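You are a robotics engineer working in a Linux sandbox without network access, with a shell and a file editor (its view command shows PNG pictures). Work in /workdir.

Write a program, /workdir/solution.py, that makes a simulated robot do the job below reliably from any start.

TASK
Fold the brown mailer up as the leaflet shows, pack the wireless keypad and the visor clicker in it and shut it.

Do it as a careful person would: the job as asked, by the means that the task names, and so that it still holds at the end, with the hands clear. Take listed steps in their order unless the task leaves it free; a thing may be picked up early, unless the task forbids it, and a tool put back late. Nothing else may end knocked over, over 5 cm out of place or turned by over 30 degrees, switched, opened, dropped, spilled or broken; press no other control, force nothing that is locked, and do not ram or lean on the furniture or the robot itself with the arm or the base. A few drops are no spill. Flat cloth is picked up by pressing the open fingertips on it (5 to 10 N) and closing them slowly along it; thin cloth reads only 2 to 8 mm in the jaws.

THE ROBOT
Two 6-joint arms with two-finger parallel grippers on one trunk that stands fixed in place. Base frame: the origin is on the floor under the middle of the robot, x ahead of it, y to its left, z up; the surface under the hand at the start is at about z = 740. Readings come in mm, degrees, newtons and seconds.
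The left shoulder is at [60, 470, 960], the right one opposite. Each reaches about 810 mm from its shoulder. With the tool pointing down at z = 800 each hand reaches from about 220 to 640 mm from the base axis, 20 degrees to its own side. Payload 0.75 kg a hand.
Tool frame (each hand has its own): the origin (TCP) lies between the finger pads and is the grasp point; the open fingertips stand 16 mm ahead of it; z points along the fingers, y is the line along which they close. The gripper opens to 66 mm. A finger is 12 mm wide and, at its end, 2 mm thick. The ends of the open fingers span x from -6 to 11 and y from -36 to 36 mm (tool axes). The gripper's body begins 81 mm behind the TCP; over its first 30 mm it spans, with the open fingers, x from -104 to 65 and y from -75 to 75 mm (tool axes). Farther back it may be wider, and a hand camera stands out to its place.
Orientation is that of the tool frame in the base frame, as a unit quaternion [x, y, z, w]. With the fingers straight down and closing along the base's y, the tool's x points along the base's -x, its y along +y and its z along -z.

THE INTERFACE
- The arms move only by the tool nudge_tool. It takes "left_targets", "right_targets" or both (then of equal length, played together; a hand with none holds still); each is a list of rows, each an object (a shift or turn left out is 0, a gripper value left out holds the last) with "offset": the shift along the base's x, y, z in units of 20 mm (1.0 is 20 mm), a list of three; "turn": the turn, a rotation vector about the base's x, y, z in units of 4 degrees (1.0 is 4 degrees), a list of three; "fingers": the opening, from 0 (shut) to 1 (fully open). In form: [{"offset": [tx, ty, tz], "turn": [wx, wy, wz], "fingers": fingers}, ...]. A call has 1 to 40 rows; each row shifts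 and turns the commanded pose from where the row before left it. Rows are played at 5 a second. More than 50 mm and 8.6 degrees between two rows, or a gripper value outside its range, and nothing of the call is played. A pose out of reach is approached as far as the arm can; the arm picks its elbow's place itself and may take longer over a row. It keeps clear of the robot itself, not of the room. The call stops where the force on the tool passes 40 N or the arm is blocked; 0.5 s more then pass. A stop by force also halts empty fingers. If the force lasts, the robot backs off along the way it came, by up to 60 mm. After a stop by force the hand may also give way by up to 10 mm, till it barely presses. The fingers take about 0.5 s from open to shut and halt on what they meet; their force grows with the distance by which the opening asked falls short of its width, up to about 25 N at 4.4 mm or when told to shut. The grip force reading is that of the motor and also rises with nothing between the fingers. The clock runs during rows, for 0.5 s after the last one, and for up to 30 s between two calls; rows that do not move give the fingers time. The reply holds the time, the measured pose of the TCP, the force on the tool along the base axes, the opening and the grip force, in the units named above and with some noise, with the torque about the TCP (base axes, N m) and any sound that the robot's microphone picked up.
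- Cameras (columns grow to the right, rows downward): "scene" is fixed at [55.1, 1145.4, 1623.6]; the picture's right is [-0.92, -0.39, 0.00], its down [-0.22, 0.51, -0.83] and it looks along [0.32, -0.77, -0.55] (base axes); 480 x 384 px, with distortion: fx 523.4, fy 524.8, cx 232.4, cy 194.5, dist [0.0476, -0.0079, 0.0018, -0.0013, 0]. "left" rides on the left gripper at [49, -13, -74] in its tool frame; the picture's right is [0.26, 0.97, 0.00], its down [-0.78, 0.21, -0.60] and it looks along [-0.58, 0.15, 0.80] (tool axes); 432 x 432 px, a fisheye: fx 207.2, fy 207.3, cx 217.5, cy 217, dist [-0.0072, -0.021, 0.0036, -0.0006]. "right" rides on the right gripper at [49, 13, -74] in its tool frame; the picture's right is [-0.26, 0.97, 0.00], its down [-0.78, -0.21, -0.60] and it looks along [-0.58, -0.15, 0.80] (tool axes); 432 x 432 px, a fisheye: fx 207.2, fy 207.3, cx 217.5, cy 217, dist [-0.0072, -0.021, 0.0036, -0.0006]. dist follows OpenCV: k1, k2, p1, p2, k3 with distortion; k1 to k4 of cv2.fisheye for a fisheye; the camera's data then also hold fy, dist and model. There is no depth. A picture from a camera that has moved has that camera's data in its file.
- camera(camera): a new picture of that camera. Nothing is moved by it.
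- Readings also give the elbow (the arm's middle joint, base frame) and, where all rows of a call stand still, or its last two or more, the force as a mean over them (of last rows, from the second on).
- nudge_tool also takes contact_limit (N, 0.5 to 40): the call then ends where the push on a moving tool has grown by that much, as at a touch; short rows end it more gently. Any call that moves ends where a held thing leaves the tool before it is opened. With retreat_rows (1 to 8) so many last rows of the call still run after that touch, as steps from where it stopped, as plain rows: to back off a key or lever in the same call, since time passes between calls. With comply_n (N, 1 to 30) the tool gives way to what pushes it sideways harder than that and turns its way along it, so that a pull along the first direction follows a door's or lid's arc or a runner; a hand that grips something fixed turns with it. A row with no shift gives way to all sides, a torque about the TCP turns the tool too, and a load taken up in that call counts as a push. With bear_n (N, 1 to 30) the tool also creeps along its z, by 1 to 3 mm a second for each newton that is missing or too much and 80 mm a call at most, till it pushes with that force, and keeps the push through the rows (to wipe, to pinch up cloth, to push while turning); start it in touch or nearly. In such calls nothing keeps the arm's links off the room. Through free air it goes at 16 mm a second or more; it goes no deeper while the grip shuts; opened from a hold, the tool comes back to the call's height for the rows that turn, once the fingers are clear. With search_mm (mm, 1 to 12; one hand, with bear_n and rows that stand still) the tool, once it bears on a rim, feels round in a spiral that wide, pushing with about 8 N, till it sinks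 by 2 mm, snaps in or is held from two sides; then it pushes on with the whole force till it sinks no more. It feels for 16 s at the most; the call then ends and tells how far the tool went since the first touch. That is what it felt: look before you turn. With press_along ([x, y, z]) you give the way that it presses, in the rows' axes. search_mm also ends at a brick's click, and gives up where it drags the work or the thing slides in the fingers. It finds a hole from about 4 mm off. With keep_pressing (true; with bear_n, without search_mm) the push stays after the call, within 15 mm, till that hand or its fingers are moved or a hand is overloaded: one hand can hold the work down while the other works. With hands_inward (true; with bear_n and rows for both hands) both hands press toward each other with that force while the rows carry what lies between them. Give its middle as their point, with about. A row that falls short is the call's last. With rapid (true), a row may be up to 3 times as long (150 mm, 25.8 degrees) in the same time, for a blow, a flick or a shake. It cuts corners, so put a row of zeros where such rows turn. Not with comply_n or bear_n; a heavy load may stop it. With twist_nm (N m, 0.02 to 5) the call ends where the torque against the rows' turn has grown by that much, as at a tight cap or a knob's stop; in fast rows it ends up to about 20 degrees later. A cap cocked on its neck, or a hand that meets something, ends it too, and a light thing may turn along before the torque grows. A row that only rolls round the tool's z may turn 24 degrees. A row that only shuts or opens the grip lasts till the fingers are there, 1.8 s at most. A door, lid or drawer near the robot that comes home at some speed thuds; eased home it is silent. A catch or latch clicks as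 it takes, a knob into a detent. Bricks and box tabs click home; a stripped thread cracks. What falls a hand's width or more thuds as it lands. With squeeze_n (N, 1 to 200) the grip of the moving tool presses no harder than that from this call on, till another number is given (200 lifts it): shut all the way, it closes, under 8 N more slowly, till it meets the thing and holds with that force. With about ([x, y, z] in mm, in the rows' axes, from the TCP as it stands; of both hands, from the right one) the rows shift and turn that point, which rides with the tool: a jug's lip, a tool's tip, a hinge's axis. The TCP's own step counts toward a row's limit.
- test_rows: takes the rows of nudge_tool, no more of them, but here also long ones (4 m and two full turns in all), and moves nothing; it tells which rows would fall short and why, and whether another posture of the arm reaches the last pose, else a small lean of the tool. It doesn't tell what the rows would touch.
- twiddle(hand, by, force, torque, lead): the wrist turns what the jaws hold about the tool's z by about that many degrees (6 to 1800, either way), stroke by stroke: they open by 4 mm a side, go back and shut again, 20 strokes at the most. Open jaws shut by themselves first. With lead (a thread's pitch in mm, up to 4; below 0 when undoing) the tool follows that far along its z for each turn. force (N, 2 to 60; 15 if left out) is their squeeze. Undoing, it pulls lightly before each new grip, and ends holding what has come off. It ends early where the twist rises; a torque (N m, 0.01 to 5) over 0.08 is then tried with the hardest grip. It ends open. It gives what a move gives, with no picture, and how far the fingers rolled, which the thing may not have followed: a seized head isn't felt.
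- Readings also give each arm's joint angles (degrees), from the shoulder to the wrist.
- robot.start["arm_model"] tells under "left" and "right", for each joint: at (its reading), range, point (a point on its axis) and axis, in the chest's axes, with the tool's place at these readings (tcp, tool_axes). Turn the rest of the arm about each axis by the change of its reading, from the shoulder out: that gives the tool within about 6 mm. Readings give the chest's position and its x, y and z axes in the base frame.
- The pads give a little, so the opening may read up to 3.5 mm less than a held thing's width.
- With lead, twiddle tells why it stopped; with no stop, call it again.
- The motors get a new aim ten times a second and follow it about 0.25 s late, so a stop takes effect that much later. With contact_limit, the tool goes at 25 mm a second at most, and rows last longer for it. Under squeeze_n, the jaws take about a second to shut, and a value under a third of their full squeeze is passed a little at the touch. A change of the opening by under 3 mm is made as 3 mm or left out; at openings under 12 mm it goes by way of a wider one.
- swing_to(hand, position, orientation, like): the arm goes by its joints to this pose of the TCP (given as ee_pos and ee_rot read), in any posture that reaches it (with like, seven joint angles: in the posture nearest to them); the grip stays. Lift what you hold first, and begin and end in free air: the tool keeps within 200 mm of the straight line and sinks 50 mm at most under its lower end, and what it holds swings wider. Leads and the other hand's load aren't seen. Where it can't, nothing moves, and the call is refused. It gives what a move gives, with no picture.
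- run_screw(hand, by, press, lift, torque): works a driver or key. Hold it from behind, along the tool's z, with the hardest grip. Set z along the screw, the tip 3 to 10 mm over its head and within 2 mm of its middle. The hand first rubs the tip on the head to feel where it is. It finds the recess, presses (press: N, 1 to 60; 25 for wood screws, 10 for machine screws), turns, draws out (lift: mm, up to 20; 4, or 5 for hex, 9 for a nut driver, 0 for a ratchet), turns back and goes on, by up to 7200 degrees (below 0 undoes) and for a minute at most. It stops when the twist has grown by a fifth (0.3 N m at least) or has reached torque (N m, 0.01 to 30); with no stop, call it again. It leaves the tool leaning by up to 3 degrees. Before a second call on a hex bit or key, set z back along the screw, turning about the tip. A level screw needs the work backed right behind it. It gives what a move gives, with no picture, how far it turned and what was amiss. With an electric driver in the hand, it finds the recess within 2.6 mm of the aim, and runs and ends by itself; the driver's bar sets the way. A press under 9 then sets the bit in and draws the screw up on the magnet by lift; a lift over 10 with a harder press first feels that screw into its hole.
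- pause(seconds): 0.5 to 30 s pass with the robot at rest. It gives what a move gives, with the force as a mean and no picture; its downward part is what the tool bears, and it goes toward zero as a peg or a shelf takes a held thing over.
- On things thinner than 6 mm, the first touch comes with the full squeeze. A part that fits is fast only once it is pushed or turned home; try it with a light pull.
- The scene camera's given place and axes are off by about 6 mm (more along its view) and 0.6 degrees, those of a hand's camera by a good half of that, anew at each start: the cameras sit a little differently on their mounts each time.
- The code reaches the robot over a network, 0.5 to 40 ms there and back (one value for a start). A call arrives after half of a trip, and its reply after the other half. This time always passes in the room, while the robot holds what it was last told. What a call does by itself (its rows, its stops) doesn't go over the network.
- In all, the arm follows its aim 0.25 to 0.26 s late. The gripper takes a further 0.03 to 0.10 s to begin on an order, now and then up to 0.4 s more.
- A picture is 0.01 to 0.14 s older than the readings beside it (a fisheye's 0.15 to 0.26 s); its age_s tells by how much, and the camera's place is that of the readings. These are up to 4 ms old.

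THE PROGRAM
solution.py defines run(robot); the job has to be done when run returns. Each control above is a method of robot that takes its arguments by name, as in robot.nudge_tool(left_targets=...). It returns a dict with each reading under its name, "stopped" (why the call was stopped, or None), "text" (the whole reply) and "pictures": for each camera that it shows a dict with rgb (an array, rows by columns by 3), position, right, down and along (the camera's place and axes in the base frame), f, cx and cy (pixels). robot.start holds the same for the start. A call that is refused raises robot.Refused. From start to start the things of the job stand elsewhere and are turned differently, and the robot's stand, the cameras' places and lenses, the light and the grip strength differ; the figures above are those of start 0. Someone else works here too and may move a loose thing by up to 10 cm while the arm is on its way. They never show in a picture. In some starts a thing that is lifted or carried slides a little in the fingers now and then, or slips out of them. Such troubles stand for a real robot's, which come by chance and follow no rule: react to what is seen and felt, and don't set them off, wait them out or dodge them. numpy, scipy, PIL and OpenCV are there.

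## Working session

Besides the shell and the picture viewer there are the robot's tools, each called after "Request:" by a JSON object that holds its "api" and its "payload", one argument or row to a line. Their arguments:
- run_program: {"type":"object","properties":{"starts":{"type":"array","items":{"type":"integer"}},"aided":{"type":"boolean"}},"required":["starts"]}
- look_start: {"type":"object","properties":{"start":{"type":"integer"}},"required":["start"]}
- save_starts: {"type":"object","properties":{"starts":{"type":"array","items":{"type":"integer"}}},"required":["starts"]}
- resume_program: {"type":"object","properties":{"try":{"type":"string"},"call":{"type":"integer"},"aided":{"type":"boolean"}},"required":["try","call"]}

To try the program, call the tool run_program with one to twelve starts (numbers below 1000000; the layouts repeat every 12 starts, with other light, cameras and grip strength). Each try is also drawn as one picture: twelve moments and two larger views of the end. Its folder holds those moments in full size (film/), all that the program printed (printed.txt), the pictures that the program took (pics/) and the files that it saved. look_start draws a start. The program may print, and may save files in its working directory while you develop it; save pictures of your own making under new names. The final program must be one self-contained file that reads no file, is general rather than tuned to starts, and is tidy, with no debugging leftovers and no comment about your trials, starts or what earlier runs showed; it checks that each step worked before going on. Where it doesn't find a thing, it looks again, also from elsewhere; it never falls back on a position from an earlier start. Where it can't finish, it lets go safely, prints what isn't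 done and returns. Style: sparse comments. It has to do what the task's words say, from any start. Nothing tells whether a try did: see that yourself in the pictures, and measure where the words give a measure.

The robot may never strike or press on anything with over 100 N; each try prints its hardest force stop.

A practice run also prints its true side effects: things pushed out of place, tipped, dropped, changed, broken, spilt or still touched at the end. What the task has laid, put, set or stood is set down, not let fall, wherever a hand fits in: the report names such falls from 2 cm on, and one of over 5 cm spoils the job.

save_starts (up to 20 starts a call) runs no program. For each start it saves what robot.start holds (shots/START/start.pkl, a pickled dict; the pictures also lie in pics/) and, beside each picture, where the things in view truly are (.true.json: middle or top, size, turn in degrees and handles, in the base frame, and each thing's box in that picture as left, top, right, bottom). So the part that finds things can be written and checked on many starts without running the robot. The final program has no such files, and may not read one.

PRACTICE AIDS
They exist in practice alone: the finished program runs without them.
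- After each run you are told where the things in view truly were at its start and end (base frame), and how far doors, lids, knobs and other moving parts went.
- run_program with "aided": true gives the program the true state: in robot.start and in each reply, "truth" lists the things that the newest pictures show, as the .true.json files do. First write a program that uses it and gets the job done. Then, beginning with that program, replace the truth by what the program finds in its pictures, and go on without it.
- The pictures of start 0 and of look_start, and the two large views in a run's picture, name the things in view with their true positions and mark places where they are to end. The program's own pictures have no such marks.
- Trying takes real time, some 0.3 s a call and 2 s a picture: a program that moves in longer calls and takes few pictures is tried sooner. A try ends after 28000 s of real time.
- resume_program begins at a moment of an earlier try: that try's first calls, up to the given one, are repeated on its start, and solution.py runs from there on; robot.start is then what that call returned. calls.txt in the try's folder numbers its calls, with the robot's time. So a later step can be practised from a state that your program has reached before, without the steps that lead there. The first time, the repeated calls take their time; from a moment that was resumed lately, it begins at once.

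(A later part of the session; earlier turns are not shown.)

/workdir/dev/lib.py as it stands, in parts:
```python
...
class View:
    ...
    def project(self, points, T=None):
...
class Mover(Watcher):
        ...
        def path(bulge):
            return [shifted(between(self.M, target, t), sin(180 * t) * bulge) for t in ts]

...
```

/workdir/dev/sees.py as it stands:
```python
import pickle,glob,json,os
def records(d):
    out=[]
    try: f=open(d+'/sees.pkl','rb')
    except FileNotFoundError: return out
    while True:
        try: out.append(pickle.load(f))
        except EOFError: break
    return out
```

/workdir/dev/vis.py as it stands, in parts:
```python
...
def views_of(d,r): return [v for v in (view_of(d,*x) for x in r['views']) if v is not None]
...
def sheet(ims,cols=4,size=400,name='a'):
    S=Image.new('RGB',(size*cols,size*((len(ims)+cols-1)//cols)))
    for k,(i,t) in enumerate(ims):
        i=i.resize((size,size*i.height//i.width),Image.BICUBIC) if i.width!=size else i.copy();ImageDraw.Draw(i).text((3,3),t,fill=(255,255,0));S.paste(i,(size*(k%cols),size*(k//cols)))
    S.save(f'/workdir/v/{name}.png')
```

```bash
cd /workdir && cat src/k_move.py src/m_pack.py src/m_shut.py src/z_run.py dev/harness.py
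```

```text
# ------------------------------------------- moving the blank and the items

SPOT = np.array([388.0, -22.0, -91.0])  # where both arms reach all of the blank's flaps
OUTLINE = RIM_POINT[::3]
SLIDE_POINTS = (125, 0), (70, -10), (112, 85), (100, 178), (40, 175)
BARE_SPOT = {"clicker": -11.0, "keypad": 42.0}  # where, along its top, an item has no keys

# A point of the crease, the flap's way and length, the angle that it is lifted to, the hand's stance and its push.
BACK_HOOK = (99, HALF_Y, 0), (0, 1, 0), 58, 40, (0, -90), 14
FRONT_HOOK = (-22, -HALF_Y, 0), (0, -1, 0), 61, 58, (0, -90), 14
SIDE_HOOK = (HALF_X, 0, 0), (1, 0, 0), 126.5, 48, (0, 90), 8


def low_hand_points():
    """Where the hands come close to the table while they fold."""
    poses = [fork_pose(0, 66, x, 44) for x in (150, 110, 72)]
    poses += [hook_pose(crease, way, stance, 0, length + 12) for crease, way, length, _, stance, _ in (BACK_HOOK, FRONT_HOOK, SIDE_HOOK)]
    P = np.vstack([surface(hand_parts(T, 66)) for T in poses])
    P = P[P[:, 2] < 27] * (1, 1, 0)
    return np.vstack([P, P[np.abs(P[:, 1]) < 50] * (-1, 1, 1)])


def outward(hand, point, tilt, swivel=0.0, roll=0.0):
    """The tool, leaning away from its shoulder."""
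    return lean(tilt, heading(point - shoulder(hand)) + swivel * SIDE[hand], roll * SIDE[hand])


def nearer_hand(place):
    return min(HANDS, key=lambda hand: norm(place[:3, 3] - shoulder(hand)))


def grip_pose(name, flip, pitch, cant=0.0, along=0.0, depth=11.0):
    """The tool across an item's width, in the item's frame."""
    R = rot(1, cant) @ rot(2, 90 + flip) @ DOWN @ rot(1, pitch)
    return tip_at(rot(2, flip) @ (0, along, ITEMS[name][0][2] - depth), R)


class Mover(Watcher):
    """Making room to work."""

    held = None  # the item that was last picked up, and the shape of the grip

    def on_top(self, points):
        return depth_in(self.table, points[..., :2])

    def work_spot(self):
        """The place near the ideal one that is best for the leaflet and the table's edges."""
        leaflet = self.obstacles["leaflet"][1]
        elbowroom = np.array([(x, 135, 110) for x in range(-330, 331, 30)])
        crease, way, length, top, stance, _ = BACK_HOOK
        farthest = hook_pose(crease, way, stance, top, length + 7)

        def cost(shift):
            M = on_table(*(SPOT + shift))
            card, hands = LEAFLET.gap(leaflet, at(M, OUTLINE)), LEAFLET.gap(leaflet, at(M, elbowroom))
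            walls = self.on_top(at(M, [(-84, 0, 0), (84, 0, 0), (0, -40, 0)])).min()
            fork = self.on_top(at(M, [(150, 100, 0), (190, 180, 0)])).min()
            q = self.hands["right"].solve(M @ farthest)
            elbow = 0 if q is None else q[2]
            short = np.maximum([(20 - card) / 4, (10 - hands) / 18, (45 - walls) / 15, (30 - fork) / 15, (36 - elbow) / 5], 0)
            return (short ** 2).sum() + (np.divide(shift, (13, 28, 2.5)) ** 2).sum()

        return on_table(*(SPOT + min(product(range(-18, 15, 4), range(-24, 43, 6), (-4, -2, 0, 2)), key=cost)))

    def slide_path(self, target):
        """Places of the blank on its way to a target, clear of the leaflet and well on the table."""
        leaflet, ts = self.obstacles["leaflet"][1], np.linspace(0, 1, 17)

        def path(bulge):
            return [shifted(between(self.M, target, t), sin(180 * t) * bulge) for t in ts]

        def cost(bulge):
            places = path(bulge)[1:-1]
            gap = min(LEAFLET.gap(leaflet, at(M, OUTLINE)) for M in places)
            support = min(self.on_top(at(M, (0, 30, 0))) for M in places)
            return norm(bulge) + 8 * max(15 - gap, 0) + 3 * max(60 - support, 0)

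        return path(min((rot(2, a) @ (r, 0, 0) for r in (0, 20, 40, 70) for a in range(0, 360, 45)), key=cost))

    def slide(self, path):
        """Drags the flat blank with a fingertip of each hand."""
        H, places, offers = self.hands, path[::4], {}
        self.employ("right")
        for h in HANDS:
            room, offers[h] = self.room(h, []), []
            cards = [P[P[:, 2] > TABLE + 9] for P in (card_points(unfold(M, self.angles)) for M in places)]
            for xy, tilt, swivel, roll in stances(SLIDE_POINTS, (20, 33, 45), (0, 35), (0, 30, -30)):
                point = np.array([SIDE[h] * xy[0], xy[1], CARD])
                R = outward(h, at(places[2], point), tilt, swivel, roll)
                poses = [tip_against(at(M, point), -UP, R) for M in places]
                flat = abs(cast(self.frames(), at(self.M, point + 300 * UP), -UP[None])[0][0] - 300) < 4
                if flat and min(self.on_top(at(M, point)) for M in places) > 15 and all(H[h].solve(T, 5) is not None for T in poses):
                    parts = [arm_parts(H[h], H[h].solve(T), 0) for T in poses]
                    if min(*map(room, parts), *map(gap_to, parts, cards)) > 8 and abs(R[2, 1]) < 0.5:
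                        offers[h].append((point, R, parts))
        for pair in stances(*[range(len(offers[h])) for h in HANDS]):
            (a, _, left), (b, _, right) = grips = [offers[h][i] for h, i in zip(HANDS, pair)]
            if norm(a - b) > 160 and all(gap_between(A, B) > 20 for A, B in zip(left, right)):
                break
        else:
            raise Trouble("the hands cannot slide the mailer")
        print('slide', a, b, pair)  # DEV
        for h, (point, R, _) in zip(HANDS, grips):
            self.bear(h, self.planned(tip_against(at(self.M, point), -UP, R)), 15)
        start = {h: H[h].target for h in HANDS}
        steps = path[1:] if self.astray(path[-1], 50, 15) else path[4::4]
        tips = {h: np.array([at(M @ inv(self.M) @ start[h], TIP) for M in [self.M] + steps]) for h in HANDS}
        H.run({h: H.joint_path(h, [tip_at(tip, start[h][:3, :3]) for tip in tips[h][1:]]) for h in HANDS}, 2,
              {h: 6 * unit(np.diff(tips[h], axis=0)) - 15 * UP for h in HANDS})
        for _ in range(2):
            misses = {h: (tips[h][-1] - at(H[h].T, TIP)) * (1, 1, 0) for h in HANDS}
            pushes = {h: H[h].push * (1, 1, 0) + 0.7 * (H[h].stiffness() @ misses[h]) * (1, 1, 0) for h in HANDS}
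            H.run({h: [H[h].goal] for h in HANDS}, 2, {h: [f * min(1, 12 / norm(f)) - 15 * UP] for h, f in pushes.items()})
        print('  slid', [at(H[h].T, TIP) - tips[h][-1] for h in HANDS])  # DEV
        self.M = path[-1]
        for h in HANDS:
            self.let_go(h)
        self.park(*HANDS)

    def make_room(self):
        """Brings the blank to where it can be folded, setting aside what lies in the way."""
        target = self.work_spot()
        print('spot', target[:2, 3], round(heading(target[:, 0]), 1))  # DEV
        for tries in range(8):
            self.see_blank()
            there = not self.astray(target, *np.multiply((7, 2), max(1, tries / 2.5)))
            path = [self.M] if there else self.slide_path(target)
            if not self.clear(path):
                if there:
                    self.spot = target
                    return self.see()
                self.slide(path)
        raise Trouble("the mailer cannot be brought within reach")

    def clear(self, path):
        """Sets aside the items that the blank or the hands would meet. Returns whether there were any."""
        busy = np.vstack([card_points(unfold(M, {}))[::2] for M in path] + [at(path[-1], low_hand_points())])
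        busy[:, 2], views, moved = TABLE + 5, [self.hands.look(h) for h in HANDS], False
        for name in ITEMS:
            place = find_item(name, views, self.whereabouts(name)[:2, 3])
            if place is not None:
                self.note(name, place)
            if BLOCKS[name].gap(self.whereabouts(name), busy) < 9:
                self.set_aside(name, busy)
                moved = True
        return moved

    def grips(self, name, place, hand, shapes):
        """The ways in which a hand can take an item that lies at a place."""
        arm, room, card = self.hands[hand], self.room(hand), card_points(self.frames())
        for shape in shapes:
            T = place @ grip_pose(name, *shape)
            q, above = arm.solve(T, 5), arm.solve(shifted(T, 65 * UP), 4)
            if q is not None and above is not None and q[2] > 20:
                parts = arm_parts(arm, q, 66)
                if min(room(parts), gap_to(parts[2:], card), gap_to(parts[:2], card)) > 3:
                    yield shape

    def pick(self, name, hand, shapes):
        """Lifts an item off the table. Returns the shape of the grip."""
        H, width = self.hands, ITEMS[name][0][0]
        for _ in range(8):
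            place = self.whereabouts(name)
            del self.obstacles[name]
            shape = next(self.grips(name, place, hand, shapes), None)
            self.obstacles[name] = BLOCKS[name], place
            if shape is None:
                self.draw_near(name, hand)
                continue
            H.grip(hand, 66.0)
            self.travel(hand, H[hand].solve(shifted(place @ grip_pose(name, *shape), 65 * UP)))
            H.settle(hand, 3.0, 2)
            self.note(name, find_item(name, [H.look(hand)], place[:2, 3]))
            now = self.obstacles.get(name, (None, None))[1]
            if now is None or norm((now - place)[:2, 3]) > 12 or abs(heading((inv(place) @ now)[:, 0])) > 8:
                continue
            T = now @ grip_pose(name, *shape)
            H.move(hand, shifted(T, 22 * UP))
            H.settle(hand, 1.5, 3)
            H.move(hand, T, 6)
            H.settle(hand, 1.5, 2)
            H.grip(hand, 0.0)
            H.move(hand, shifted(T, 12 * UP), 6)
            if abs(H[hand].width + 1.5 - width) < 4.5:
                H[hand].load = [(self.obstacles.pop(name)[0], inv(grip_pose(name, shape[0], shape[1], 0, *shape[3:])))]
                self.held = name, shape
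                return shape
            H.move(hand, T, 6)
            H.grip(hand, 66.0)
            H.move(hand, shifted(T, 50 * UP))
        raise Trouble(f"the {name} cannot be picked up")

    def carry(self, hand, name, T):
        """Takes a held item to a pose of the tool. Returns whether it is still held."""
        H = self.hands
        H.move(hand, shifted(H[hand].target, 25 * UP), 8)
        self.travel(hand, H.joint_path(hand, [T])[0])
        if H.grip(hand, 0.0) < ITEMS[name][0][0] - 8:
            H[hand].load = []
        return bool(H[hand].load)

    def set_aside(self, name, busy):
        hand = nearer_hand(self.whereabouts(name))
        self.pick(name, hand, stances((0, 180), (0, 12, -12, 24, -24), (0, 8, -8)))
        self.put_down(hand, busy)
        self.park(hand)

    def put_down(self, hand, busy=np.zeros((0, 3))):
        """Sets the item in a hand on a free part of the table."""
        H, (name, shape) = self.hands, self.held
        block, others, start = BLOCKS[name], surface(list(self.obstacles.values())), H[hand].target[:2, 3]
        busy, spots = np.vstack([busy, card_points(self.frames())]), []
        busy[:, 2] = TABLE + 5
        for x, y, yaw in product(range(230, 680, 12), range(-500, 600, 12), range(0, 180, 30)):
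            place = on_table(x, y, yaw)
            far = norm(place[:2, 3] - shoulder(hand)[:2])
            if far < 600 and self.on_top(place[:3, 3]) > 30:
                gap = min(block.gap(place, busy[norm(busy - place[:3, 3], axis=1) < 95]), block.gap(place, others) - 10)
                if gap > 11:
                    overhang = max(-self.on_top(at(place, block.points)).min(), -20)
                    spots.append((norm(place[:2, 3] - start) - 9 * gap + 5 * overhang + 4 * max(far - 550, 0), (x, y, yaw)))
        shapes = [(flip, shape[1], 0, *shape[3:]) for flip in (0, 180)]
        spot, shape = next(((spot, shape) for _, spot in sorted(spots) for shape in self.bare_grips(name, on_table(*spot), hand, shapes)),
                           (None, shape))
        T = H[hand].target if spot is None else on_table(*spot) @ grip_pose(name, *shape)
        print('aside', name, spot, shape)  # DEV
        if spot is None or self.carry(hand, name, shifted(T, 30 * UP)):
            H.move(hand, shifted(T, 5 * UP), 6)
            H.touch(hand)
            self.release(hand, 66.0)
            H.move(hand, shifted(T, 50 * UP))
            self.note(name, spot)

    def bare_grips(self, name, place, hand, shapes):
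        load, self.hands[hand].load = self.hands[hand].load, []
        found = list(self.grips(name, place, hand, shapes))
        self.hands[hand].load = load
        return found

    def release(self, hand, opening):
        self.hands.press(hand, 0)
        self.hands.grip(hand, opening)
        self.hands[hand].load = []

    def draw_near(self, name, hand):
        """Drags an item by its top to where a hand can take it."""
        H, place, block = self.hands, self.whereabouts(name), BLOCKS[name]
        point, start = at(place, (0, BARE_SPOT[name], block.high[2])), place[:3, 3]
        del self.obstacles[name]
        things = np.vstack([surface(list(self.obstacles.values())), card_points(self.frames())])
        now = block.gap(place, things)
        shapes = stances((0, 180), (0, 12, -12))
        for r, way in product(range(40, 260, 20), range(0, 360, 15)):
            step = rot(2, way) @ (r, 0, 0)
            if (self.on_top(start + step) > 45 and all(block.gap(shifted(place, t * step), things) > min(now, 12) - 1 for t in (0.3, 0.6, 1))
                    and all(any(self.grips(name, shifted(place, t * step) @ pose(R=rot(2, a)), hand, shapes)) for t, a in ((0.8, 0), (1, 15), (1, -15)))):
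                break
        else:
            raise Trouble(f"the {name} is out of reach")

        def plan(*stance):
            return [(self.planned(tip_against(point + t * step, -UP, outward(hand, point, *stance))), {}) for t in (0, 0.5, 1)]

        first, _, last = plan(*self.choose(hand, stances((30, 42, 54, 10, 62, -18), (0, 25, -25), (0, 25, -25)), plan, enough=12))
        print('draw', name, step)  # DEV
        self.bear(hand, first[0], 5)
        H.move(hand, shifted(H[hand].target, step), 8)
        self.let_go(hand)
        self.obstacles[name] = block, shifted(place, step)


# ----------------------------------------------------------------- packing
# The upright lid leaves room for the hand only if it leans to the front and sets an item down toward the back.
# The items end side by side, clear of where the wings and the tuck come down.

# An item's middle, its slant, the height of its lower edge, and how far to the right of its middle it is held.
PACKING = {"clicker": (-33, 10, 18.5, 6, 0), "keypad": (6, 30, 26, 3, 17)}


def packing_pose(name, hand):
    (x, y, slant, lift, _), half = PACKING[name], ITEMS[name][0][0] / 2
    return pose((x, y - half, CARD + lift), rot(0, slant)) @ pose((0, half, 0), rot(2, 90 * SIDE[hand]))


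def nudge_pose(x, y, z):
    """The shut fingers inside the box, turned so that the hand clears both the lid and the front wall."""
    return tip_at(np.array([x, y, z]), lean(np.interp(y, (-20, 50), (6, 35)), 90, 180))


class Packer(Builder):
< truncated lines 293-468 >
...n(*stance)), {})]

        options = stances((-35, -45), (63, 55, 72), (-30, -24, -18), (-45, 45, 0))
        T = plan(*self.choose(self.holder, options, plan, 0.0, ["back"]))[0][0]
        self.reach(self.holder, shifted(T, (0, 7, 0)), (-15, 12, 12))
        self.go(self.holder, [shifted(T, (0, 1, 0))])

    def close(self):
        """Guides the tuck in behind the front wall with one finger, then presses the lid home with the other."""
        H, hand = self.hands, self.worker
        table = CLOSE.copy()
        table[0, 1] = self.angle("tuck")
        table[:, 0] = np.maximum(table[:, 0], self.angle("lid"))
        table[1:, 2:4] = [[np.interp(lid, CLOSE[:, 0], column) for column in CLOSE.T[2:4]] for lid in table[1:, 0]]
        rows = [row_at(table, u) for u in np.linspace(0, 5, 21)]

        def plan(*stance):
            return [(corner_pose(*row, *stance)[0], {"lid": row[0], "tuck": row[1]}) for row in rows[::4]]

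        stance = self.choose(hand, stances((0, 7, -7), (0, 180)), plan, 44.0, ["lid", "tuck"], 0.0)
        poses, openings = zip(*[corner_pose(*row, *stance) for row in rows])
        self.reach(hand, shifted(poses[0], 8 * UP), 20 * UP, openings[0])
        for a, b in ((0, 9), (9, 17), (17, 21)):
            self.trace(hand, poses[a:b], openings[a:b])
            self.snap('shut')  # DEV
        lid, _, slant = rows[-1][:3]
        tip = at(poses[-1], tip_corner(poses[-1][:3, :3])) + rot(0, slant)[:, 1] * openings[-1] / 2
        r = norm(tip[1:] - (HALF_Y, WALL + CARD / 2))
        rows = np.linspace((lid, slant, openings[-1]), (lid + 5, 0, 66), 6)[1:]
        self.trace(hand, [lid_pose(*row, r, *stance) for row in rows], list(rows[:, 2]))
        self.snap('handed')  # DEV
        self.trace(hand, [lid_pose(a, 0, 66, r, *stance) for a in np.linspace(lid + 8, 94, 4)], most=12)
        self.snap('pressed')  # DEV
        self.wait(12)
        self.snap('waited')  # DEV
        self.go(hand, [shifted(self.planned(H[hand].target), 70 * UP)])
        self.angles.update(lid=90.0, tuck=90.0)

    def shut(self):
        self.park(*HANDS)
        self.begin("left" if self.spot[1, 3] > -25 else "right", "lid", "tuck")
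        self.see("lid", "tuck")
        self.back_up()
        self.close()
        self.go(self.holder, [shifted(self.planned(self.hands[self.holder].target), (-15, 20, 25))])
        self.park(*HANDS)
        self.wait(10)
        self.see("lid", "tuck", closely=True)
        if self.angle("lid") < 86:
            raise Trouble("the lid does not stay shut")


# ----------------------------------------------------------- the whole job

class Job(Shutter):
    """The steps in their order, each tried again if it fails."""

    def steps(self):
        return [("find the things", self.survey),
                ("bring the mailer within reach", self.make_room),
                ("raise the back wall", self.back_wall),
                ("raise the front wall", self.front_wall),
                ("turn the left ears in", self.ears, "left"),
                ("turn the right ears in", self.ears, "right"),
                ("roll the right side wall in", self.side_wall, "right"),
                ("roll the left side wall in", self.side_wall, "left"),
                ("bring the box near", self.bring_near),
                ("pack the clicker", self.pack, "clicker"),
                ("pack the keypad", self.pack, "keypad"),
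                ("fold the left wing", self.wing, "left"),
                ("fold the tuck", self.tuck),
                ("fold the right wing", self.wing, "right"),
                ("shut the lid", self.shut)]

    def back_off(self, hand):
        """Lets go of the card and draws a hand back the roomiest way."""
        H, arm = self.hands, self.hands[hand]
        H.press(hand, 0)
        pinching = not arm.load and arm.opening < arm.width - 1
        H.grip(hand, min(arm.width + 25, 66) if pinching else arm.opening, squeeze_n=200)
        room, card, T = self.room(hand), card_points(self.frames()), arm.target

        def gap(way):
            path = [arm.solve(shifted(T, far * way)) for far in (12, 25, 50)]
            return -np.inf if any(q is None for q in path) else sum(min(room(p), gap_to(p, card)) for p in (arm_parts(arm, q) for q in path))

        ways = [unit(a * UP - b * T[:3, 2] + c * SIDE[hand] * self.M[:3, 0]) for a, b, c in ((0, 1, 0), (1, 1, 0), (1, 0, 0), (1, 1, 1), (0.3, 0, 1))]
        H.move(hand, shifted(T, 50 * max(ways, key=gap)), 8)

    def recover(self):
        """Frees the hands, whatever they were doing, and looks at the mailer anew."""
        H = self.hands
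        if self.table is None:
            return
        for hand in sorted(HANDS, key=lambda h: h != self.worker):
            if H[hand].target[2, 3] < TABLE + 200 or gap_to(arm_parts(H[hand], H[hand].goal), card_points(self.frames())) < 15:
                self.back_off(hand)
        creases = [self.named(name) for name in self.bending]
        if self.spot is not None:
            try:
                self.see(*creases, unsure=True, parked=False)
            except Trouble as trouble:
                print("Looking again:", trouble)
        for hand in HANDS:
            if H[hand].load:
                self.put_down(hand)
        self.park(*HANDS)
        if self.spot is not None:
            self.see(*creases, closely=True, unsure=True)

    def attempt(self, what, step, *args):
        """Returns whether a step could be done."""
        for tries in range(6):
            try:
                if tries:
                    self.recover()
                step(*args)
                return True
            except (Trouble, self.hands.robot.Refused) as trouble:
                print(f"Trying to {what}: {trouble}")
                self.failed(trouble)  # DEV
        return False

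    def work(self):
        steps = self.steps()
        while steps and self.attempt(*steps[0]):
            del steps[0]
        if steps:
            self.attempt("let go", self.recover)
            print("Not done:", "; ".join(what for what, *_ in steps))
        else:
            print("The keypad and the clicker are packed and the mailer is shut.")


def run(robot):
    Job(Hands(robot)).work()
# ---- dev harness
import os, pickle, threading, time, sys, builtins, traceback
np.set_printoptions(precision=1, suppress=True, linewidth=200)
ODDS = 30
LOG = None
def print(*a, loud=False, **k):
    if LOG is None or loud: builtins.print(*a, **k)
    if LOG is not None: builtins.print(*a, file=LOG, flush=True, **k)
class Spy:
    """wraps the robot: watchdog, call count, truth, picture log"""
    def __init__(s, robot):
        s.r = robot; s.start = robot.start; s.Refused = robot.Refused; s.n = 0; s.truth = {}; s.t = time.time(); s.log = []; s.last = robot.start; s.odd = 0
        s.note(robot.start)
        def dog():
            while True:
                time.sleep(5)
                if time.time() - s.t > 400: builtins.print('WATCHDOG', flush=True); os._exit(3)
        threading.Thread(target=dog, daemon=True).start()
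    def note(s, r):
        for t in r.get('truth', []) or []: s.truth[t['name'].replace('brown mailer ', '')] = dict(t, call=s.n)
    def __getattr__(s, name):
        def f(**kw):
            try: r = getattr(s.r, name)(**kw)
            except s.Refused as e: print(f'  [{s.n}] REFUSED', str(e)[:200]); raise
            s.n += 1; s.t = time.time(); s.note(r); assert s.n < 6000
            if name != 'camera' and name != 'test_rows':
                s.last = r
                with open('forces.txt', 'a') as g: g.write(f"{s.n} {r['time']:.0f} {name[:5]} {''.join(h[0] for h in HANDS if h + '_targets' in kw)} " + ' | '.join(f"{np.array(r[h + '_ee_pos'])} F {np.array(r[h + '_ft_force'])} {norm(r[h + '_ft_force']):.0f} w {r[h + '_grip_width']}" for h in HANDS) + ' ' + '>'.join(f.name for f in traceback.extract_stack()[-6:-1]) + '\n')
                odd = [l for l in r['text'].split('\n') if l.split(':')[0].replace(' ', '_') not in KNOWN and 'joints allow' not in l and 'stops so far' not in l]
                if odd: print(f'  [{s.n}] ODD', '; '.join(odd)[:170]); s.odd += bool(r['stopped']); assert s.odd < ODDS, 'too odd'
            return r
        return f
    def M(s):
        m = s.truth['brown mailer']; return on_table(*m['centre'][:2], m['yaw'])
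    def angles(s, since=-99):
        return {SHORT(k): t['now'] for k, t in s.truth.items() if 'now' in t and t['call'] > since}
    def brief(s):
        if 'brown mailer' not in s.truth: return ''
        m = s.truth['brown mailer']
        now = {'box': f"{m['centre'][0]:.0f},{m['centre'][1]:.0f},{m['yaw']:.0f}", **{ABBR(SHORT(k)): round(t['now']) for k, t in sorted(s.truth.items()) if 'now' in t}}
        old = s.__dict__.get('shown', {}); s.shown = now
        return (f"TILT {m['tilt']} " if m.get('tilt') else '') + ' '.join(f'{k}={v}' for k, v in now.items() if v != old.get(k, 0))
def SHORT(k): return k.replace(' wall top', ' top').replace(' wall', '').replace('lid wing', 'wing').replace(' flap', '')
def ABBR(k): return k.replace('left ', 'L').replace('right ', 'R').replace('front ear', 'fe').replace('back ear', 'be')
KNOWN = {'time', 'chest_position', 'chest_axes'} | {h + '_' + k for h in HANDS for k in ('ee_pos', 'ee_rot', 'ft_force', 'moment', 'grip_width', 'finger_force', 'joint_angles', 'elbow', 'mean_force')}
def state(W, h, tip=TIP):
    a = W.hands[h]; Mi = inv(W.frame)
    return f"{h[0]} tip {at(Mi @ a.T, tip)} aim {at(Mi @ a.target, tip)} F {Mi[:3,:3] @ a.force} w {a.width}"
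def caller(depth=2): return sys._getframe(depth).f_code.co_name
class Dev(Job):
    G = None; TRUE = True
    def keep(self, V, tag, **kw):
        R = self.hands.robot; aided = 'brown mailer' in R.truth
        if self.G is None and aided: self.G = self.M @ inv(R.M())
        rec = dict(tag=tag, n=R.n, views=[(v.camera, v.n, v.T) for v in V], M=self.M, angles=dict(self.angles), worker=self.worker, true=R.angles(V[0].n - 1), stale=R.angles(), trueM=self.G @ R.M() if aided else None,
                   arms={h: (self.hands[h].q, self.hands[h].width, self.hands[h].error) for h in HANDS}, items={k: R.truth[k] for k in ('wireless keypad', 'visor clicker') if k in R.truth}, G=self.G, **kw)
        with open('sees.pkl', 'ab') as f: pickle.dump(rec, f)
        return rec
    def views(self, *a):
        V = super().views(*a); self.seen = V
        return V
    def failed(self, e):
        print('   ^ at', self.hands.robot.n, [f.name for f in traceback.extract_tb(e.__traceback__)][1:])
        self.fails = getattr(self, 'fails', 0) + 1; assert self.fails < 14, 'too many failures'
        self.snap('failed', ('left', 'right', 'scene'))
    def snap(self, tag, cams=None):
        H = self.hands; V = [H.look(c) for c in cams or (self.worker, 'scene')]
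        for v in V:
            if v.camera == 'scene' and self.scene is not None: v.T = self.scene
        self.keep(V, tag, free=()); print(f'[{H.robot.n}] {tag}:', H.robot.brief(), '|', state(self, self.worker)); mark(self)
    def see(self, *free, **kw):
        R = self.hands.robot; before = self.M, dict(self.angles); err = None
        try: super().see(*free, **kw)
        except Trouble as e:
            if 'to be seen' not in str(e): raise
            err = e
        now = self.M, self.angles; self.M, self.angles = before
        rec = self.keep(self.seen, caller(), free=[self.named(n) for n in free], kw=kw, got=now, share=self.share, contents=dict(self.contents), obstacles={k: v[1] for k, v in self.obstacles.items()}); self.M, self.angles = now
        off = {k: a for k, a in rec['true'].items() if abs(self.angles.get(k, 0) - a) > (13 if k.split()[-1] in ('top', 'inner', 'ear') else 5)}
        D = np.eye(4) if rec['trueM'] is None else inv(rec['trueM']) @ self.M
        print(f'[{R.n}] {caller()}:', R.brief(), '| saw', ' '.join(f'{ABBR(self.named(n))}={self.angle(n):.0f}' for n in free), f'{self.share:.2f}',
              'OFF ' + ' '.join(f'{ABBR(k)}={self.angles.get(k, 0):.0f}/{a:.0f}' for k, a in off.items()) if off else '', f'FIT {D[:2,3]} {heading(D[:,0]):.1f}' if norm(D[:2,3]) > 3.5 or abs(heading(D[:,0])) > 1.7 else '')
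        if rec['trueM'] is not None:
            assert R.truth['brown mailer'].get('tilt', 0) < 40, 'box tipped'
            bad = {k: a for k, a in off.items() if abs(self.angles.get(k, 0) - a) > 22}
            if self.TRUE and (bad or err or norm(D[:2, 3]) > 9): print('  CORRECTED'); self.angles.update(rec['true']); self.M = rec['trueM']; err = None
        mark(self)
        if err: raise err
    def see_blank(self):
        super().see_blank(); R = self.hands.robot
        if 'brown mailer' in R.truth: self.G = self.M @ inv(R.M())
def mark(W, name=None):
    R = W.hands.robot; n = R.n + W.base; os.makedirs('m', exist_ok=True)
    d = {k: v for k, v in W.__dict__.items() if k not in ('hands', 'obstacles', 'seen', 'base')}
    pickle.dump(dict(arms={h: {k: v for k, v in W.hands[h].__dict__.items() if k != 'load'} for h in HANDS}, n=n, world=d, obstacles={k: v[1] for k, v in W.obstacles.items()}, truth=R.truth, clicks=W.hands.clicks), open(f'm/{n}.pkl', 'wb'))
    if name: print(f'MARK {name} call {n} t {R.last["time"]:.0f} cpu {time.process_time():.0f}')
_look = Hands.look
def look(self, camera):
    v = _look(self, camera); v.n = self.robot.n; return v
Hands.look = look
def begin(robot, path=None, quiet=True, cls=None):
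    global LOG
    if quiet: LOG = open('log.txt', 'w')
    R = Spy(robot); H = Hands(R); W = (cls or Dev)(H); W.base = 0
    import re; W.start = int((re.findall(r'start(\d+)', os.getcwd()) or [-1])[-1]); print(os.getcwd())
    if path:
        C = pickle.load(open(path, 'rb')); W.base = C['n']; W.__dict__.update(C['world']); H.clicks = C['clicks']
        for h in HANDS: H[h].__dict__.update(C['arms'][h]); H[h].lag = np.clip(H[h].lag, LAG - 1.2, LAG + 1.2)
        W.obstacles = {k: (BLOCKS.get(k, ROUND_LEAFLET), T) for k, T in C['obstacles'].items()}
        R.truth = {k: dict(t, call=-9) for k, t in C['truth'].items()}; R.n = W.base; W.base = 0
    return R, H, W
def play(W, first=0, last=99):
    R = W.hands.robot
    for k, step in enumerate(W.steps()):
        if first <= k <= last:
            try: ok = W.attempt(*step)
            except Exception as e:
                print(traceback.format_exc()[-900:]); print(f'CRASH {e!r} in', [f.name for f in traceback.extract_tb(e.__traceback__)][1:], loud=True); ok = False
            if not ok: print(f'FAILED step {k} {step[0]} at call {R.n + W.base} t {R.last["time"]:.0f}', loud=True); return False
            mark(W, str(k))
    print(f'done, t {R.last["time"]:.0f} cpu {time.process_time():.0f} stops {R.odd} retries {getattr(W, "fails", 0)}', loud=True); return True
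def inbox(W, name):
    R = W.hands.robot; t = R.truth[{'clicker': 'visor clicker', 'keypad': 'wireless keypad'}[name]]
    return at(inv(R.M()), t['centre']), round(wrap(t['yaw'] - R.truth['brown mailer']['yaw'])), t.get('tilt'), t['call']
```

```bash
cd /workdir && cat src/m_pack.py; sed -n 1,110p src/m_shut.py
```

```text
# ----------------------------------------------------------------- packing
# The upright lid leaves room for the hand only if it leans to the front and sets an item down toward the back.
# The items end side by side, clear of where the wings and the tuck come down.

# An item's middle, its slant, the height of its lower edge, and how far to the right of its middle it is held.
PACKING = {"clicker": (-33, 10, 18.5, 6, 0), "keypad": (6, 30, 26, 3, 17)}


def packing_pose(name, hand):
    (x, y, slant, lift, _), half = PACKING[name], ITEMS[name][0][0] / 2
    return pose((x, y - half, CARD + lift), rot(0, slant)) @ pose((0, half, 0), rot(2, 90 * SIDE[hand]))


def nudge_pose(x, y, z):
    """The shut fingers inside the box, turned so that the hand clears both the lid and the front wall."""
    return tip_at(np.array([x, y, z]), lean(np.interp(y, (-20, 50), (6, 35)), 90, 180))


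class Packer(Builder):
    """Putting the items into the box."""

    def bring_near(self):
        """Slides the box to where both hands reach round its lid."""
        corners = np.c_[PANELS["floor"][3], np.zeros(4)]

        def cost(xy):
            overhang = 8 - self.on_top(at(on_table(*xy, -90), corners)).min()
            return norm((xy[0] - 340, 0.7 * (xy[1] + 5))) + 3 * max(overhang, 0)

        self.spot, self.bending = on_table(*min(product(range(340, 400, 5), range(-40, 30, 5)), key=cost), -90), ()
        for _ in range(3):
            if self.astray(self.spot, 10, 3):
                self.move_to(self.spot)

    def put_in(self, name):
        """Carries an item into the box and lets go of it there. Returns the hand."""
        H, hand = self.hands, nearer_hand(self.whereabouts(name))
        along, out = -SIDE[hand] * PACKING[name][4], rot(0, PACKING[name][2]) @ UP
        self.park(OTHER[hand])
        shape = self.pick(name, hand, stances((0, 180), (0, 12, -12), (0, 8, -8), (along,), (8.0,)))
        T = packing_pose(name, hand) @ grip_pose(name, 0, shape[1], 0, along, 8.0)
        if self.carry(hand, name, self.M @ shifted(T, 85 * out)):
            H.settle(hand, 2.0, 3)
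            self.see(parked=False)
            H.move(hand, self.M @ shifted(T, 22 * out), 8)
            H.settle(hand, 1.0, 3)
            H.move(hand, self.M @ T, 4)
            H.grip(hand, ITEMS[name][0][0] + 4.0)
            H[hand].load = []
            H.move(hand, self.M @ shifted(T, 25 * out), 5)
            H.move(hand, self.M @ shifted(T, 85 * out))
        return hand

    def see_inside(self, name, hand):
        """Looks for an item in the box, from more than one place if need be. Returns whether it is there."""
        H = self.hands
        self.contents.pop(name, None)
        H.grip(hand, 66.0)
        for aside in (None, (0, 0, 15), (25, -10, 25), (-25, -10, 25)):
            if aside:
                self.travel(hand, H.joint_path(hand, [self.M @ shifted(nudge_pose(PACKING[name][0], 0, 95), aside)])[0])
            self.see(parked=False)
            place = find_item(name, [H.look(hand)], self.M[:2, 3], 90, CARD)
            place = None if place is None else inv(self.M) @ shifted(on_table(*place), CARD * UP)
            if place is not None and abs(place[0, 3]) < HALF_X and abs(place[1, 3]) < HALF_Y:
                self.contents[name] = place
                return True
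        return False

    def shove(self, hand, x, first, last, back):
        """Sweeps the shut fingers along the floor, toward the front or the back."""
        self.park(OTHER[hand])
        self.employ(hand)
        x *= SIDE[hand]
        self.reach(hand, nudge_pose(x, first, 28), back)
        self.go(hand, [nudge_pose(x, y, 11) for y in np.linspace(first, last, 6)], 4)
        self.go(hand, [nudge_pose(x, last + 7 * np.sign(first - last), 20), nudge_pose(x, -4, 95)])

    def pack(self, name):
        hand = "left" if name == "clicker" else "right"
        self.begin(hand)
        if name in self.obstacles or not self.see_inside(name, hand):
            if not self.see_inside(name, self.put_in(name)):
                raise Trouble(f"the {name} is not in the box")
        for _ in range(2):
            x, y = self.contents[name][:2, 3]
            print('  packed', name, x, y)  # DEV
            if name == "clicker" and y > -18:
                self.shove(hand, x, min(y + 37, 48), 2.5, rot(0, 32) @ (0, 0, 60))
            elif name == "keypad" and 5 < y < 25:
                self.shove(hand, max(x, 23), y - 37, 2, 60 * UP)
            else:
                break
            if not self.see_inside(name, hand):
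                raise Trouble(f"the {name} is not to be seen in the box")


# ------------------------------------------- the wings, the tuck and the lid

def twist_pose(lid, tuck, slant, r=27.0, depth=25.0):
    """The right hand, coming from the side, with the tuck between its fingers."""
    F = unfold(np.eye(4), {"back": 90, "lid": lid, "tuck": tuck})["tuck"]
    return F @ tip_at(np.array([72 - depth, 227 + r, CARD / 2]), aim((-cos(slant), -sin(slant), 0), (0, 0, -1)))


# The lid's and the tuck's angle, the tool's slant to the front and to the side, and the gap from its rear finger to the lid.
CLOSE = np.array([(0, 65, 0, 34, 30), (8, 85, 0, 32, 16), (20, 100, 2, 28, 10), (38, 113, 9, 23, 6), (58, 116, 21, 18, 3),
                  (71, 108, 29, 16, 0)], float)
SHUT_X = -20.0


def tip_corner(R):
    return np.array([8.0 if R[2, 0] < 0 else -3.0, 0, 16])


def corner_pose(lid, tuck, slant, pitch, gap, more=0.0, roll=0.0, r=31.0):
    """The pose and opening astride the tuck's crease, with one fingertip on the tuck and the other toward the lid."""
    F, across = unfold(np.eye(4), {"back": 90, "lid": lid, "tuck": tuck}), rot(0, slant)[:, 1]
    tip, face, R = at(F["tuck"], (SHUT_X, 227 + r, 0)), F["lid"][:3, 2], rot(0, slant) @ lean(pitch + more, 180, roll)
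    opening = min((F["lid"][:3, 3] - tip) @ face / (across @ face) + gap, 66)
    return tip_at(tip + across * opening / 2, R, tip_corner(R)), opening


def lid_pose(lid, slant, opening, r, more=0.0, roll=0.0):
    """The hand with its rear fingertip on the lid."""
    R = rot(0, slant) @ lean(CLOSE[-1, 3] + more, 180, roll)
    tip = at(unfold(np.eye(4), {"back": 90, "lid": lid})["lid"], (SHUT_X, 117.5 + r, 0))
    return tip_at(tip - rot(0, slant)[:, 1] * opening / 2, R, tip_corner(R))


class Shutter(Packer):
    """Steps six and seven of the leaflet."""

    def hold_box(self, hand, *creases):
        """Frees a hand to work on the lid while the other holds the floor beside the items."""
        self.begin(hand, "lid", *creases)
        if not self.hands[self.holder].holding:
            self.park(*HANDS)
            place = {"right": (35, -19, 30, 14, 193), "left": (-32, -16, 4, 90, 180)}[hand]
            self.hold(*place, 16, [(SIDE[hand] * x, y) for x, y in ((0, 0), (6, -3), (-5, 6), (13, -8))], [{"tuck": 116}] * ("tuck" in creases))
            self.see("lid", *creases)

    def tuck(self):
        H, hand, top = self.hands, "right", 116
        if self.angle("tuck") > 52:
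            return
        self.hold_box(hand, "tuck")
        lid, first = self.angle("lid"), self.angle("tuck")
        slant, = self.choose(hand, stances((25, 18, 32, 10)), lambda s: [(twist_pose(0, a, s), {"tuck": a}) for a in (first, 60, top)], 3.0, ["tuck"])
        T = twist_pose(lid, first, slant)
        self.reach(hand, T @ pose((0, 0, -42)), (15, 0, 0), 40.0)
        self.go(hand, [T])
        print('  tuck grip', H.grip(hand, 0.0))  # DEV
        self.go(hand, [twist_pose(lid * (1 - t), first + t * (top - first), slant) for t in np.linspace(0.1, 1, 14)])
        self.snap('twisted')  # DEV
        self.wait(CREEP)
        self.go(hand, [twist_pose(0, a, slant) for a in np.linspace(top, 68, 7)])
        H.grip(hand, 30.0)
        self.go(hand, [twist_pose(0, 68, slant) @ pose((0, 0, -55))])
        self.angles.update(lid=0.0, tuck=64.0)
        self.see("lid", "tuck")
        if self.angle("tuck") <= 52:
            raise Trouble("the tuck does not stay bent")

    def wing(self, hand):
        name, top = "right wing", 142
        if self.angles[hand + " wing"] > 74:
            return
        self.hold_box(hand, name)
        now, first = self.mirrored(self.angles), self.angle(name)

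        def push(angle, *change):
            R = lean(*np.add((70, 206 - 0.3 * angle, 82), change))
            return behind({**now, name: angle}, name, (118, 166), R)

        def face(angle):
            return unfold(np.eye(4), {**now, name: angle})[name][:3, 2]

        change = self.choose(hand, stances((0, -10, 8), (0, -10, 10), (0, -30, 30)),
                             lambda *c: [(push(a, *c), {name: a}) for a in (first, 50, 100, top)], 0.0, [name], 1.0)
        self.reach(hand, shifted(push(first, *change), -9 * face(first)), np.array([30, 0, 0]) - 3 * face(first))
        angles = np.linspace(first, top, 20)
        self.go(hand, [push(a, *change) for a in angles], 8, [face(a) * min(a / 15, 4) for a in angles])
        self.snap('wing')  # DEV
        self.wait(CREEP)
        self.go(hand, [push(a, *change) for a in np.linspace(top, 62, 9)] + [shifted(push(62, *change), (30, 0, 0))])
        self.angles[self.named(name)] = 84.0
        self.see(name, "lid", closely=True)
        if self.angle(name) <= 74:
            raise Trouble(f"the {hand} wing does not stay bent")

    def back_up(self):
        """Sets the holding hand's fingers behind the back wall, so that the box cannot slide away."""
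        def plan(x, *stance):
            return [(behind({"back": 90}, "back", (x, HALF_Y + 42), lean(*stance)), {})]

        options = stances((-35, -45), (63, 55, 72), (-30, -24, -18), (-45, 45, 0))
        T = plan(*self.choose(self.holder, options, plan, 0.0, ["back"]))[0][0]
        self.reach(self.holder, shifted(T, (0, 7, 0)), (-15, 12, 12))
        self.go(self.holder, [shifted(T, (0, 1, 0))])

    def close(self):
        """Guides the tuck in behind the front wall with one finger, then presses the lid home with the other."""
        H, hand = self.hands, self.worker
        table = CLOSE.copy()
```

```bash
cd /workdir && cat runs/069_start81/log.txt | tail -40; ls runs/069_start81/pics | sed -n 1,200p | tr '\n' ' ' | cut -c1-1500; cat dev/vis.py
```

```text
/workdir/runs/069_start81
[571] hold_middle: box=393,-29,-90 back=88 front=88 Lbe=70 Lfe=84 Rbe=90 Rfe=90 Rinner=86 Rwing=-1 Router=90 Rtop=93 | saw  0.76  
  hook z -0.5 in -1.1 up -4.7 6.0
[589] lift: Linner=-2 Ltop=2 | saw Louter=2 Ltop=-2 Linner=0 0.75  
  hook z -0.6 in -0.8 up -4.2 6.0
[610] lift: box=393,-29,-91 Louter=1 Ltop=3 | saw Louter=3 Ltop=-2 Linner=0 0.75  
  hook z -0.4 in -0.9 up -3.7 6.0
[628] lift: Lbe=72 Louter=4 Ltop=4 | saw Louter=7 Ltop=-2 Linner=-1 0.76  
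Trying to roll the left side wall in: the left side wall does not lift
   ^ at 628 ['side_wall', 'raise_side']
[631] failed:  | l tip [225.6 -42.  212.1] aim [225.4 -42.3 212. ] F [-2.9  6.9  0.6] w 66.0
[637] recover:  | saw Louter=7 Ltop=-2 Linner=0 back=87 0.75  
[645] recover:  | saw Louter=7 Ltop=-3 Linner=2 back=87 0.75  
[660] hold_middle:  | saw  0.77  
  hook z -0.4 in -3.9 up -8.2 6.0
[681] lift: box=393,-30,-91 front=89 Lbe=80 Linner=0 Louter=9 Ltop=6 | saw Louter=13 Ltop=-2 Linner=-1 0.75  
[701] raise_side: Lbe=85 Lfe=85 Linner=1 Louter=49 Ltop=8 | saw Louter=48 Ltop=7 Linner=5 0.83  
[709] curl [90.1  4.8 22.8 44.8]: Lbe=90 Lfe=90 Linner=7 Louter=90 Ltop=20 | l tip [81.4 -3.7 79.2] aim [83.6 -0.  81.9] F [ 8.8 -6.6  4.2] w 0.0
[713] curl [91.  15.5 32.1 41.8]: Linner=8 Ltop=36 | l tip [76.8 -3.9 76.3] aim [75.2 -0.  80. ] F [11.2 -7.5  8. ] w 0.0
[717] curl [89.6 45.6 35.  37.9]: box=396,-32,-92 Linner=-8 Ltop=51 | l tip [73.3  0.2 75. ] aim [69.4 -0.  71.2] F [ 20.7 -13.2  23.4] w 0.0
[721] curl [82.3 57.8 35.  36. ]: Linner=3 Ltop=39 | l tip [78.4 -0.3 73.3] aim [76.4 -0.  69. ] F [-0.8  2.8  3. ] w 0.0
[725] curl [75. 70. 35. 34.]: Linner=2 Ltop=29 | l tip [85.2 -1.1 68. ] aim [83.5 -0.  65.7] F [ 1.  -1.7  5.8] w 0.0
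[740] curl_side: box=395,-33,-92 Lbe=85 Lfe=86 Linner=1 Louter=50 Ltop=23 | saw Louter=50 Ltop=20 Linner=5 back=88 front=89 0.77  
[763] u5: box=397,-33,-92 Lbe=90 Lfe=90 Linner=42 Louter=90 Ltop=100 Rtop=94 | l tip [72.  -5.5 29.8] aim [72.2 -8.  25. ] F [ 5.3 -2.8  4.2] w 37.3
  [764] ODD stopped in row 7 (left hand): the held thing left the tool; the commanded pose is now the measured one
[769] close: front=88 Linner=108 Ltop=72 | l tip [85.2 -5.9 28.5] aim [85.5 -8.  26.2] F [-8.2  4.9  0.1] w 8.6
  [771] ODD heard: click, click
[774] S10: front=89 Linner=99 Ltop=81 Rtop=93 | l tip [85.  -5.4 17.6] aim [85.2 -5.9 19.9] F [-2.1  0.9 14. ] w 9.4
[784] side_wall: box=397,-34,-92 back=89 Linner=98 | saw Louter=90 Ltop=66 Linner=122 0.71 OFF Ltop=66/81 Linner=122/98 
  CORRECTED
[812] side_wall: box=397,-35,-92 Linner=86 Ltop=93 Rtop=94 | saw back=88 front=83 0.67 OFF front=83/89 
MARK 7 call 812 t 1258 cpu 16
done, t 1258 cpu 16 stops 1 retries 1
601_scene.json 601_scene.png 617_left.json 617_left.png 618_right.json 618_right.png 619_scene.json 619_scene.png 635_left.json 635_left.png 636_right.json 636_right.png 637_scene.json 637_scene.png 656_left.json 656_left.png 657_right.json 657_right.png 658_scene.json 658_scene.png 674_left.json 674_left.png 675_right.json 675_right.png 676_scene.json 676_scene.png 677_left.json 677_left.png 678_right.json 678_right.png 679_scene.json 679_scene.png 683_left.json 683_left.png 684_right.json 684_right.png 685_scene.json 685_scene.png 689_left.json 689_left.png 691_left.json 691_left.png 692_right.json 692_right.png 693_scene.json 693_scene.png 706_left.json 706_left.png 707_right.json 707_right.png 708_scene.json 708_scene.png 727_left.json 727_left.png 728_right.json 728_right.png 729_scene.json 729_scene.png 745_left.json 745_left.png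 747_left.json 747_left.png 748_right.json 748_right.png 749_scene.json 749_scene.png 755_left.json 755_left.png 756_right.json 756_right.png 757_scene.json 757_scene.png 759_left.json 759_left.png 760_right.json 760_right.png 761_scene.json 761_scene.png 763_left.json 763_left.png 764_right.json 764_right.png 765_scene.json 765_scene.png 767_left.json 767_left.png 768_right.json 768_right.png 769_scene.json 769_scene.png 771_left.json 771_left.png 772_right.json 772_right.png 773_scene.json 773_scene.png 784_left.json 784_left.png 786_left.json 786_left.png 787_right.json 787_right.png 788_scene.json 788_scene.png 810_left.json 810_left.png 811
import sys;sys.path.insert(0,'/workdir/dev')
exec(open('/workdir/dev/lib.py').read())
from sees import *
from PIL import Image,ImageDraw
import time
np.set_printoptions(precision=1, suppress=True, linewidth=200)
def ABBR(k): return k.replace('left ', 'L').replace('right ', 'R').replace('front ear', 'fe').replace('back ear', 'be')
FILES={}
def files(d):
    if d not in FILES:
        calls=[int(l.split()[0]) for l in open(d+'/calls.txt') if l.split()[-1]=='camera']
        fs=sorted([f[:-4] for f in glob.glob(d+'/pics/*.png') if not f.split('/')[-1].startswith('000')],key=lambda f:int(f.split('/')[-1].split('_')[0]))
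        FILES[d]=dict(zip(calls[::-1],fs[::-1]))
    return FILES[d]
def view_of(d,cam,n,T):
    f=files(d).get(n)
    if f is None or not f.endswith(cam): return None
    p=json.load(open(f+'.json'));p['rgb']=np.array(Image.open(f+'.png').convert('RGB'));v=View(p);v.T=T;v.camera=cam;v.n=n;return v
def views_of(d,r): return [v for v in (view_of(d,*x) for x in r['views']) if v is not None]
def draw(v,frames,col=(0,255,0),im=None,k=1):
    im=im or Image.fromarray(v.rgb).resize((v.rgb.shape[1]*k,v.rgb.shape[0]*k),Image.BICUBIC);D=ImageDraw.Draw(im)
    if frames:
        idx=np.arange(len(RIM_PANEL));P=rim_now(frames,idx,np.zeros(len(idx)));eye=v.T[:3,3];far=norm(P-eye,axis=1)
        t,_=cast(frames,eye,unit(P-eye),-1.0)
        for x,y in ((v.project(P)[t>far-4]+.5)*k-.5): D.point((x,y),fill=col)
    return im
def sheet(ims,cols=4,size=400,name='a'):
    S=Image.new('RGB',(size*cols,size*((len(ims)+cols-1)//cols)))
    for k,(i,t) in enumerate(ims):
        i=i.resize((size,size*i.height//i.width),Image.BICUBIC) if i.width!=size else i.copy();ImageDraw.Draw(i).text((3,3),t,fill=(255,255,0));S.paste(i,(size*(k%cols),size*(k//cols)))
    S.save(f'/workdir/v/{name}.png')
```

```bash
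cd /workdir && cat > dev/t14.py <<'E'
import sys;sys.path.insert(0,'/workdir/dev')
from vis import *
d='/workdir/runs/'+sys.argv[1];import re
R=[r for r in records(d) if re.search(sys.argv[2],r['tag'])]
ims=[]
for r in R[:int(sys.argv[3]) if len(sys.argv)>3 else 4]:
    for v in views_of(d,r):
        im=Image.fromarray(v.rgb)
        if v.camera=='scene':
            c=v.project(np.array([r['M'][:3,3]+(0,0,40)]))[0];im=im.crop((int(c[0])-70,int(c[1])-70,int(c[0])+70,int(c[1])+70))
        ims.append((im,f"{r['n']} {v.camera} {r['tag'][:30]}"))
sheet(ims,int(sys.argv[4]) if len(sys.argv)>4 else 3,480)
E
timeout 100 python3 dev/t14.py 069_start81 'curl \[(91|89|82)' 3
```

```text
(no output)
```

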